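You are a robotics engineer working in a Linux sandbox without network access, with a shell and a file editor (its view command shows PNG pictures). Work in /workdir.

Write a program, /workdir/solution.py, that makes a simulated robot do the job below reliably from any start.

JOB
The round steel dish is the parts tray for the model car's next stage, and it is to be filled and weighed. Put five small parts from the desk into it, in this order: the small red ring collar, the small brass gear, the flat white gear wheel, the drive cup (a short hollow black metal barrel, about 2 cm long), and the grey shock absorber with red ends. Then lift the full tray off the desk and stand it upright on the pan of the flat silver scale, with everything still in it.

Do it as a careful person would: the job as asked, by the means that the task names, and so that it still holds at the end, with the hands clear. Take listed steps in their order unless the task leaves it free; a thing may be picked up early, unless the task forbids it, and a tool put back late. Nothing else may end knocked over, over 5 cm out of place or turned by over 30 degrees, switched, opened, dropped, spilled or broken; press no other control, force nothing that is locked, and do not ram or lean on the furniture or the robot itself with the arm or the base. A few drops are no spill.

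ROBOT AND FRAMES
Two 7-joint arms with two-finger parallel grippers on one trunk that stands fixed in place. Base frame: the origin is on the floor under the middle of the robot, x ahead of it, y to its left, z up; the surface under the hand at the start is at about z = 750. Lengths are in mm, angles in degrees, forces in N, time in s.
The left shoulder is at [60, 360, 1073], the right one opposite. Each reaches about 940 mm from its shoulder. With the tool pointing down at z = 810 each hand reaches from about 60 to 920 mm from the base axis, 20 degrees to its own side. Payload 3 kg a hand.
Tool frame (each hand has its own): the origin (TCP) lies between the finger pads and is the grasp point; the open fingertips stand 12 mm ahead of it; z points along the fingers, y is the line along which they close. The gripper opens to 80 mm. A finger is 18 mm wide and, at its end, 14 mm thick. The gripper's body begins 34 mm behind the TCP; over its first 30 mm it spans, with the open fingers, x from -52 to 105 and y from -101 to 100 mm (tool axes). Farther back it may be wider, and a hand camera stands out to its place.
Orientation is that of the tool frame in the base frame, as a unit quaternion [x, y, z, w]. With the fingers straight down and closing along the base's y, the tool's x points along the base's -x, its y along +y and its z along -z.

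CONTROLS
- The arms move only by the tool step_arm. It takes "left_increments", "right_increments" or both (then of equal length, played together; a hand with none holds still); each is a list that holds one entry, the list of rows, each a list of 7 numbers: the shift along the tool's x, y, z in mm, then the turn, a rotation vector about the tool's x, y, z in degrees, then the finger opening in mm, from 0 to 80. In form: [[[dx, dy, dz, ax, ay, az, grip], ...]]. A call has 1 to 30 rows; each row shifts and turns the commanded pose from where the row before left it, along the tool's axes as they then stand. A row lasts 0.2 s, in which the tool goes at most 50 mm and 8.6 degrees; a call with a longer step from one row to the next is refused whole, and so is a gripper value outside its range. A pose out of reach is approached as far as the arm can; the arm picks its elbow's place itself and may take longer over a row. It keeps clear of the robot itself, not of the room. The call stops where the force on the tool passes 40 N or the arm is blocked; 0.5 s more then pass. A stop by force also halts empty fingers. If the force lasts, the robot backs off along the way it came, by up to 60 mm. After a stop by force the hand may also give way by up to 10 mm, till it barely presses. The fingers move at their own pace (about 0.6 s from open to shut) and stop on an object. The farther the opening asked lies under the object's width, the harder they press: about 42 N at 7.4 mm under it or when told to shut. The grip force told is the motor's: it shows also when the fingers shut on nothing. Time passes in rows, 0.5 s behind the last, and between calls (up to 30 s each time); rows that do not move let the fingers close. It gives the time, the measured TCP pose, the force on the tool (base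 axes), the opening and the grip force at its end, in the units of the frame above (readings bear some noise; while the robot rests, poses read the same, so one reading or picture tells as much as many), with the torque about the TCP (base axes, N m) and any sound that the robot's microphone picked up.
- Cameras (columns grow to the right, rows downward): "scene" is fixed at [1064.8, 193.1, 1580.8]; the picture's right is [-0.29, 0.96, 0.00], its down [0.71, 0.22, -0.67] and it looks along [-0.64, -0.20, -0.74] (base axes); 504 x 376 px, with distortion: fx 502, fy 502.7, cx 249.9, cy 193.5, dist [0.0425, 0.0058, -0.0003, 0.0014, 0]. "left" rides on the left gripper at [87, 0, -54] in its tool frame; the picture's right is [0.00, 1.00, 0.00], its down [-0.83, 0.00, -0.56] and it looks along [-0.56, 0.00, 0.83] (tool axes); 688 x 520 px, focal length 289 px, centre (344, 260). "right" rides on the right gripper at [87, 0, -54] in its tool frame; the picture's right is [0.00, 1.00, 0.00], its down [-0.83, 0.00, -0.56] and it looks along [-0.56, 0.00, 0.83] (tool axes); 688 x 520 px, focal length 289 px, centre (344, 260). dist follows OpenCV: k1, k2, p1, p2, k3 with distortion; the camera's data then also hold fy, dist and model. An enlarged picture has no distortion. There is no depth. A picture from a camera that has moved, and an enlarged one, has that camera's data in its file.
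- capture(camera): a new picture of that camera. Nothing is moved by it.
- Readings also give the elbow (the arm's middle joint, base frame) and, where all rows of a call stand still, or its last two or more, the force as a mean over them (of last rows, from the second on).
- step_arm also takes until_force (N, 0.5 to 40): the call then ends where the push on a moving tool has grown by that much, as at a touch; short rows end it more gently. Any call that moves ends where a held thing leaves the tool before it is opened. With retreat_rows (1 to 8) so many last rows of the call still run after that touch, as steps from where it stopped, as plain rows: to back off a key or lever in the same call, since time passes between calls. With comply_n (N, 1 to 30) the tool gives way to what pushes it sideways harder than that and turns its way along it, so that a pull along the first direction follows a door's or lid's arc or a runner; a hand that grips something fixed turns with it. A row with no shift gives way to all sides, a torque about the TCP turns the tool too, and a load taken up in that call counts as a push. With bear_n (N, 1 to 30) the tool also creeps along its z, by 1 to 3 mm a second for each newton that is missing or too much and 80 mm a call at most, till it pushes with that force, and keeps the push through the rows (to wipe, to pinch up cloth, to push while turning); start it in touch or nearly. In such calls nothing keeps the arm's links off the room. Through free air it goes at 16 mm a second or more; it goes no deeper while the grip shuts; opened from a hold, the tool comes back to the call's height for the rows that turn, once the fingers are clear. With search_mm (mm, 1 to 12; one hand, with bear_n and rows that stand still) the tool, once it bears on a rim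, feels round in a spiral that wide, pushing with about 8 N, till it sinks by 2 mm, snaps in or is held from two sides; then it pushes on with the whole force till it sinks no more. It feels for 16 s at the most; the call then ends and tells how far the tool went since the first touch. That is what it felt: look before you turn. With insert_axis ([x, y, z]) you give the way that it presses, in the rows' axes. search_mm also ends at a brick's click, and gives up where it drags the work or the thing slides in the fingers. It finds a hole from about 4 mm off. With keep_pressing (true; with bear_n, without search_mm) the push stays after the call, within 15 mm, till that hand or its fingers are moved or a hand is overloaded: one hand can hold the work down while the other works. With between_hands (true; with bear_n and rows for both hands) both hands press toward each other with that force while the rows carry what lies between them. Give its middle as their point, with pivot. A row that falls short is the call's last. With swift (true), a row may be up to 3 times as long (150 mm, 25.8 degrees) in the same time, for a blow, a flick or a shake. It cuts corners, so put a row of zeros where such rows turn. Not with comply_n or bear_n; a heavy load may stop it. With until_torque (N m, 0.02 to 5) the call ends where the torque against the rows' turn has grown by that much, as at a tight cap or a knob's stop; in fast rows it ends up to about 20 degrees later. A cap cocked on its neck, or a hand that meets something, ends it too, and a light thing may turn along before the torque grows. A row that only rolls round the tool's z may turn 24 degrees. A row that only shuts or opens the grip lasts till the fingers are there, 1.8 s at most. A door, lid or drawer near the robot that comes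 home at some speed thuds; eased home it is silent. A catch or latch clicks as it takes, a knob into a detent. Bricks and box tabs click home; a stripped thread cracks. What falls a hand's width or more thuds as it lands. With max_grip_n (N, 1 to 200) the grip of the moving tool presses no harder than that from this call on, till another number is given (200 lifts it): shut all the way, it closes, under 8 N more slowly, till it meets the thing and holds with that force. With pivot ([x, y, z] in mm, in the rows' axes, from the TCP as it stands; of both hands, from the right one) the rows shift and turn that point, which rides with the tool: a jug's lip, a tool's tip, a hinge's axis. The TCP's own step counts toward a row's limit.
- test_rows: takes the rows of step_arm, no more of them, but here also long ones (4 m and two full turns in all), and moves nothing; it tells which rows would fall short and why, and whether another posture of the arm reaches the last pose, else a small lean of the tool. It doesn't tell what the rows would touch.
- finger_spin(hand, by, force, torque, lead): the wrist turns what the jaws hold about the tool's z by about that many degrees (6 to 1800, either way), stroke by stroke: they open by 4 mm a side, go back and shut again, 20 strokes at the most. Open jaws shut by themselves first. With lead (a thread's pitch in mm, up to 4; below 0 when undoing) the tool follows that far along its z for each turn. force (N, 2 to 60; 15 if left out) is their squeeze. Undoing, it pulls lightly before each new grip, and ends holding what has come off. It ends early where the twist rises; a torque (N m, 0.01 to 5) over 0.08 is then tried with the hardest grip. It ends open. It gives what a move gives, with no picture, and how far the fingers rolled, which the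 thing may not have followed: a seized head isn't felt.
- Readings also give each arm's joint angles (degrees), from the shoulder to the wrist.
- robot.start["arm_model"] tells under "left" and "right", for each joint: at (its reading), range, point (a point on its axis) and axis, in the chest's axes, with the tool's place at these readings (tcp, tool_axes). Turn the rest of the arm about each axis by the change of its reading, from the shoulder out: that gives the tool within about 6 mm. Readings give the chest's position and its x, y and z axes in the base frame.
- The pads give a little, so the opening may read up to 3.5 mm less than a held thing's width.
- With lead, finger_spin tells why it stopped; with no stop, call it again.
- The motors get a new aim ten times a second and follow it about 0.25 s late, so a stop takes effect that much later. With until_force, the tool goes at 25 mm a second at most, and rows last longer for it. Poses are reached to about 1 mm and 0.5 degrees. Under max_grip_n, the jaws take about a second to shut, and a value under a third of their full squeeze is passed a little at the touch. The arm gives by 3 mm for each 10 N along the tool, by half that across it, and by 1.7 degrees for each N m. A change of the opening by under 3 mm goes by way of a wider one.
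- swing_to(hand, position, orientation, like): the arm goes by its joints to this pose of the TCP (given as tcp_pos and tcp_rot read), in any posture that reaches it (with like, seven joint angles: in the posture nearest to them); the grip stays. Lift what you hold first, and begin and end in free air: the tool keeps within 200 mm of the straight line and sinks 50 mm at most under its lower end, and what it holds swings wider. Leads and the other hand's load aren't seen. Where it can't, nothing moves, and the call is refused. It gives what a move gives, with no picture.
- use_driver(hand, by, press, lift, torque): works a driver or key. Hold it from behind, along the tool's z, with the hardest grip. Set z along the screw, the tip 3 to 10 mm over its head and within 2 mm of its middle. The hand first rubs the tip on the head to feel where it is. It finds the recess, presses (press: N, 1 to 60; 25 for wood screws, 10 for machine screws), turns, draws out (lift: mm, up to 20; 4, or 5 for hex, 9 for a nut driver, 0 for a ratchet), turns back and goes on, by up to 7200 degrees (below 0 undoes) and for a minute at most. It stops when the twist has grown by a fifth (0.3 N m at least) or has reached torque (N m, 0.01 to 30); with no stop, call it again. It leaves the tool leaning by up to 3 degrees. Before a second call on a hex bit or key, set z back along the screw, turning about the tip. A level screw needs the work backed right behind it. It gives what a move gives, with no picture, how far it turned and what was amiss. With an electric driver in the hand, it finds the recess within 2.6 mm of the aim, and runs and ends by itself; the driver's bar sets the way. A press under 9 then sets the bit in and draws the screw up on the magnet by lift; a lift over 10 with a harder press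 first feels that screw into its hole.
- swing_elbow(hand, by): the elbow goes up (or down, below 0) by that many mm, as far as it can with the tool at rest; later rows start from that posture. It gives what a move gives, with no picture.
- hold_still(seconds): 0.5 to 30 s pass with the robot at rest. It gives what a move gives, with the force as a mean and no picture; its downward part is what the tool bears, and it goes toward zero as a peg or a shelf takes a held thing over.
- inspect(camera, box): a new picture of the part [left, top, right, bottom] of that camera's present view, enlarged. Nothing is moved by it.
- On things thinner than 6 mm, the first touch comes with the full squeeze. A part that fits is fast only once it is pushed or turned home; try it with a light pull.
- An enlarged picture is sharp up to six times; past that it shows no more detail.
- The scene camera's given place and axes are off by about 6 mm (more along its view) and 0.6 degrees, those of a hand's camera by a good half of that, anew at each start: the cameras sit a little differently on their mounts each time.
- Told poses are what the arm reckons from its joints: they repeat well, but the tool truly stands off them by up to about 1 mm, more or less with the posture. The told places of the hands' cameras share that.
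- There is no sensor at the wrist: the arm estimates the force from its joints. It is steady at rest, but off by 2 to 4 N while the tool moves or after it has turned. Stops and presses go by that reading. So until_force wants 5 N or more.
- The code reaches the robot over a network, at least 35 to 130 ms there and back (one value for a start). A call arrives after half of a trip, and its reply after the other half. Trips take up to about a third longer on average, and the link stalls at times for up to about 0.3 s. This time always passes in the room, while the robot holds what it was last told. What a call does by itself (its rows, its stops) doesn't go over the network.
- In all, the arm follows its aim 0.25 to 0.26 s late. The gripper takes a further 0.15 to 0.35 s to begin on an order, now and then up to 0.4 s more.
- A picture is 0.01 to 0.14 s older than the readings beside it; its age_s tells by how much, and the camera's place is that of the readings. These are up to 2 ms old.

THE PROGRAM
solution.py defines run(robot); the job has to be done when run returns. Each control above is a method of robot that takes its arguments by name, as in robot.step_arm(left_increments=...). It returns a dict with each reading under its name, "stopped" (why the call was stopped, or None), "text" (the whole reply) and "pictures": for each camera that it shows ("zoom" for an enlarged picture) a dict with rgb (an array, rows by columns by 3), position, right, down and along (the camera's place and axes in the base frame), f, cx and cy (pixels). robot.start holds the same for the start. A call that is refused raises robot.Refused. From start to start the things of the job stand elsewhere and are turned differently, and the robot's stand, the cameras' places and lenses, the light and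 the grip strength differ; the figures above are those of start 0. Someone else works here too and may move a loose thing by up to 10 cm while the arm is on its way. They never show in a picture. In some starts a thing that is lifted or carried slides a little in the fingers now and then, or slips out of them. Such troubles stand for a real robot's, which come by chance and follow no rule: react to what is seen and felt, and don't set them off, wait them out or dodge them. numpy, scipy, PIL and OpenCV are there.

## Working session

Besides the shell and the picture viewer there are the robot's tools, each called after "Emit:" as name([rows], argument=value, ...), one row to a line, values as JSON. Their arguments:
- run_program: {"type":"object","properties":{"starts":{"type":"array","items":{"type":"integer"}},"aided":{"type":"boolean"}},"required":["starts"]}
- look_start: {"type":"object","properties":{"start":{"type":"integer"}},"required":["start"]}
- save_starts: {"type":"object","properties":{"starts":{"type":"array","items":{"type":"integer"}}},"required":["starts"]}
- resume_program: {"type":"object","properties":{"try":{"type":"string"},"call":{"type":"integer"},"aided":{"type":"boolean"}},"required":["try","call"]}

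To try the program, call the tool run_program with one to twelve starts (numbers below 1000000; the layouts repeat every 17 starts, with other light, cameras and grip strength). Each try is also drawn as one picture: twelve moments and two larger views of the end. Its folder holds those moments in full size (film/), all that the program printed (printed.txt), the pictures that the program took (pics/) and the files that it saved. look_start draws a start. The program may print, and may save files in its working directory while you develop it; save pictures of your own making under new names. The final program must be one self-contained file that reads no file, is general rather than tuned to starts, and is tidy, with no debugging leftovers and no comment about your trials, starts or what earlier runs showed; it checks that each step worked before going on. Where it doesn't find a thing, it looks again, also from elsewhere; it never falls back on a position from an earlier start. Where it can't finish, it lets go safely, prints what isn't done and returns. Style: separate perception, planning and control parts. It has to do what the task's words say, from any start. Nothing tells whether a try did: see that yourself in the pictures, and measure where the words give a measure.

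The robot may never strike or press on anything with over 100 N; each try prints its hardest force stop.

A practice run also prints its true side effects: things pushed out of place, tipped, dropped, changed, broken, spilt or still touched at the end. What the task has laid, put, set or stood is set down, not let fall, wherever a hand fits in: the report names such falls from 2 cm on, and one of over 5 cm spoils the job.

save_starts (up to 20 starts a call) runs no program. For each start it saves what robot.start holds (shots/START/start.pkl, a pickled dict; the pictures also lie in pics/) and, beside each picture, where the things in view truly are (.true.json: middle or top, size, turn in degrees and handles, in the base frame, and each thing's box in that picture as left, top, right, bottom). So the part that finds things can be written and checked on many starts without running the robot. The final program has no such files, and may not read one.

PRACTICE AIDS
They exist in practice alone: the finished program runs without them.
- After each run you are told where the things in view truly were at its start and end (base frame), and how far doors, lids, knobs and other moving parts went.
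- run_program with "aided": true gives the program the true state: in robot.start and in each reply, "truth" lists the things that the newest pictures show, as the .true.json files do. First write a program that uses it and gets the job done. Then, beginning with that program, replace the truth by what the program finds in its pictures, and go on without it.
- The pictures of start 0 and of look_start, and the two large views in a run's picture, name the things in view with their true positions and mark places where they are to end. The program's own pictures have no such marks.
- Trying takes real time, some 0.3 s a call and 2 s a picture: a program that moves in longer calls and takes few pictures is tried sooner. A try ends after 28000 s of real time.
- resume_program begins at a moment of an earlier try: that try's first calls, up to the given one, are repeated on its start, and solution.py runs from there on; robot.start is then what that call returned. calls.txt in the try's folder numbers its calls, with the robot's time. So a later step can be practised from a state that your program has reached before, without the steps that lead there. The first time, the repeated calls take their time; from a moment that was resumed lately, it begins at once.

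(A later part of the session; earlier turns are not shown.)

View /tmp/m129.png

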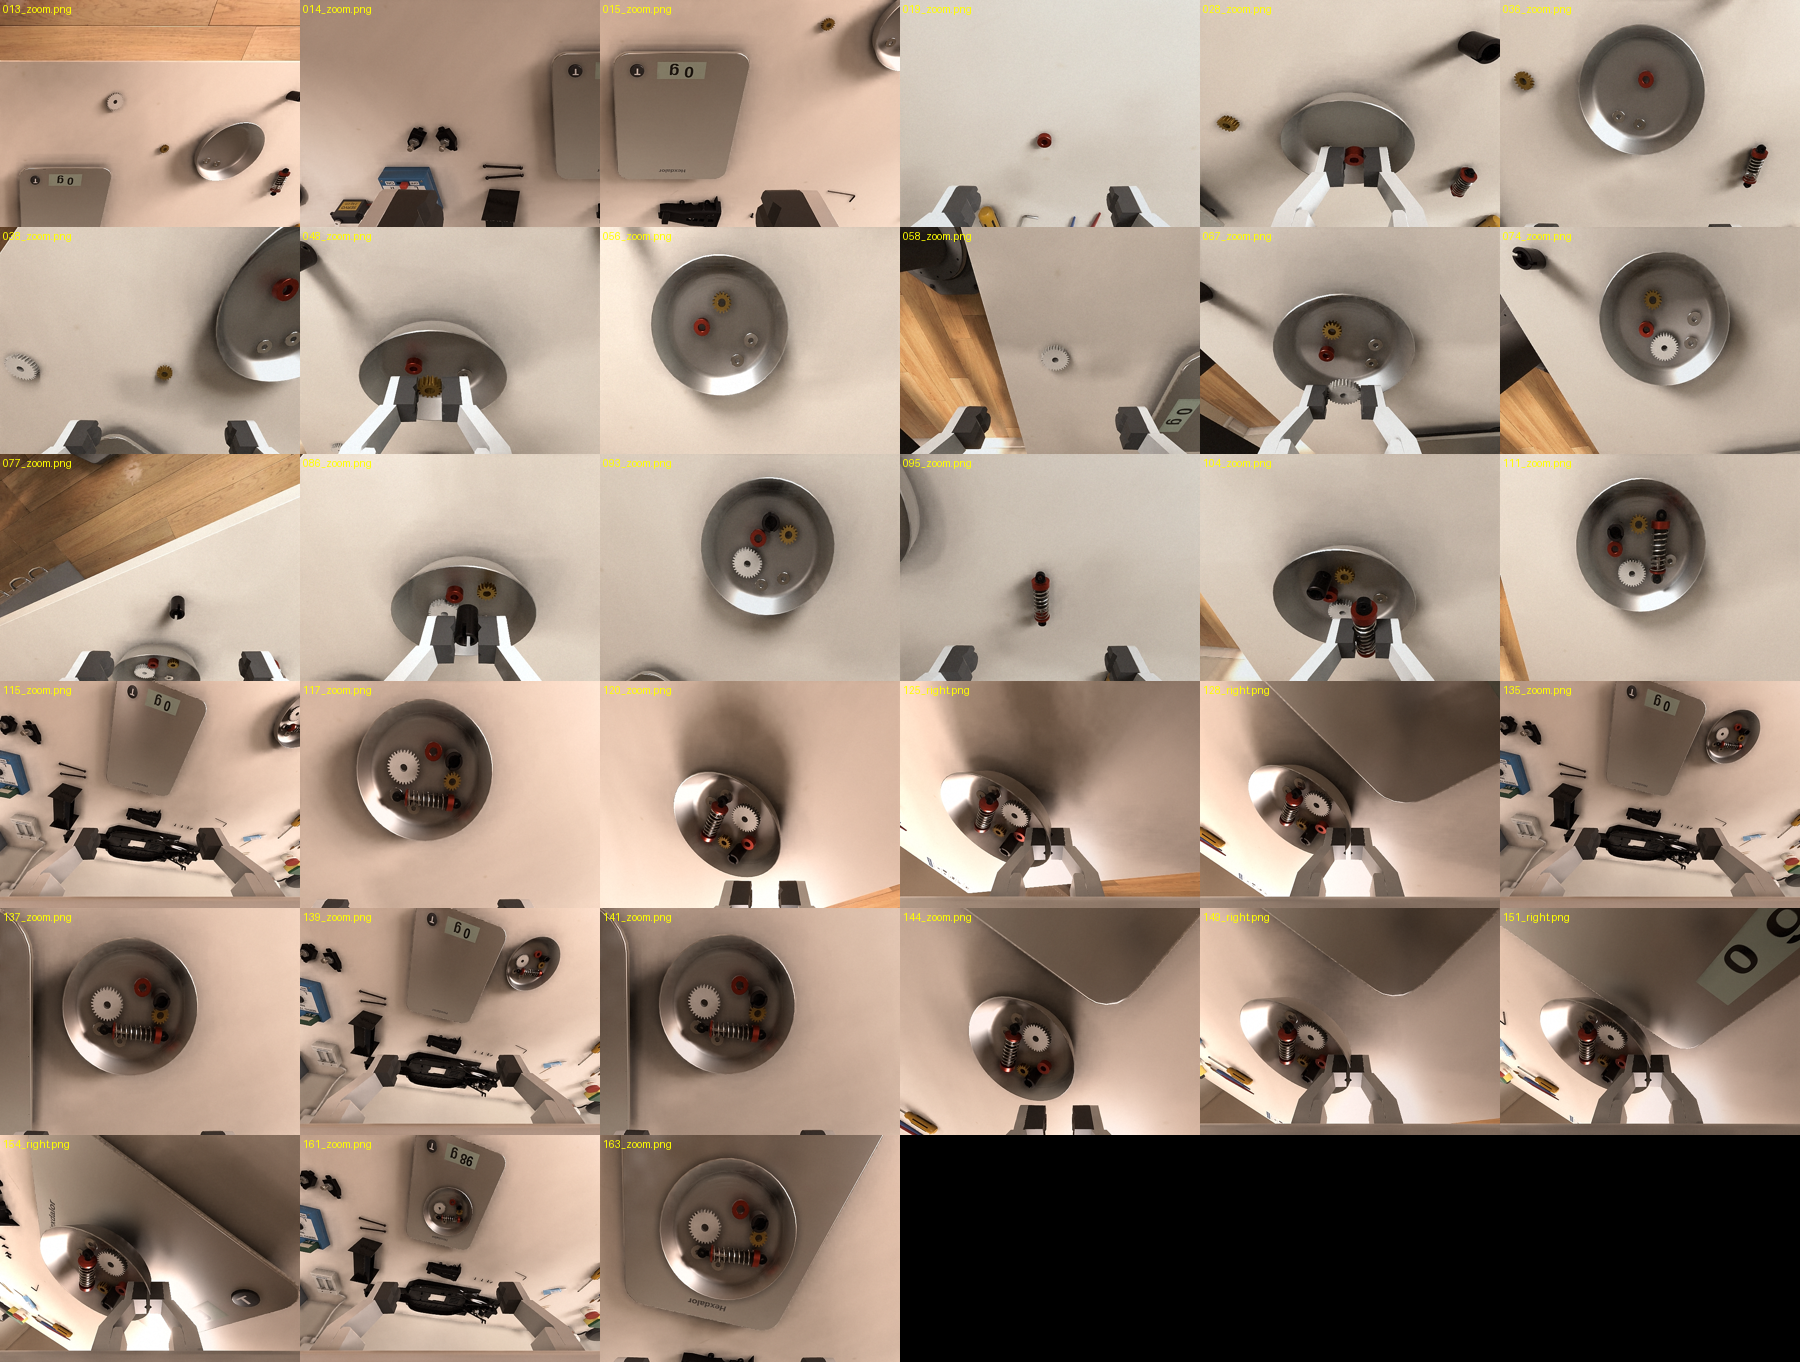

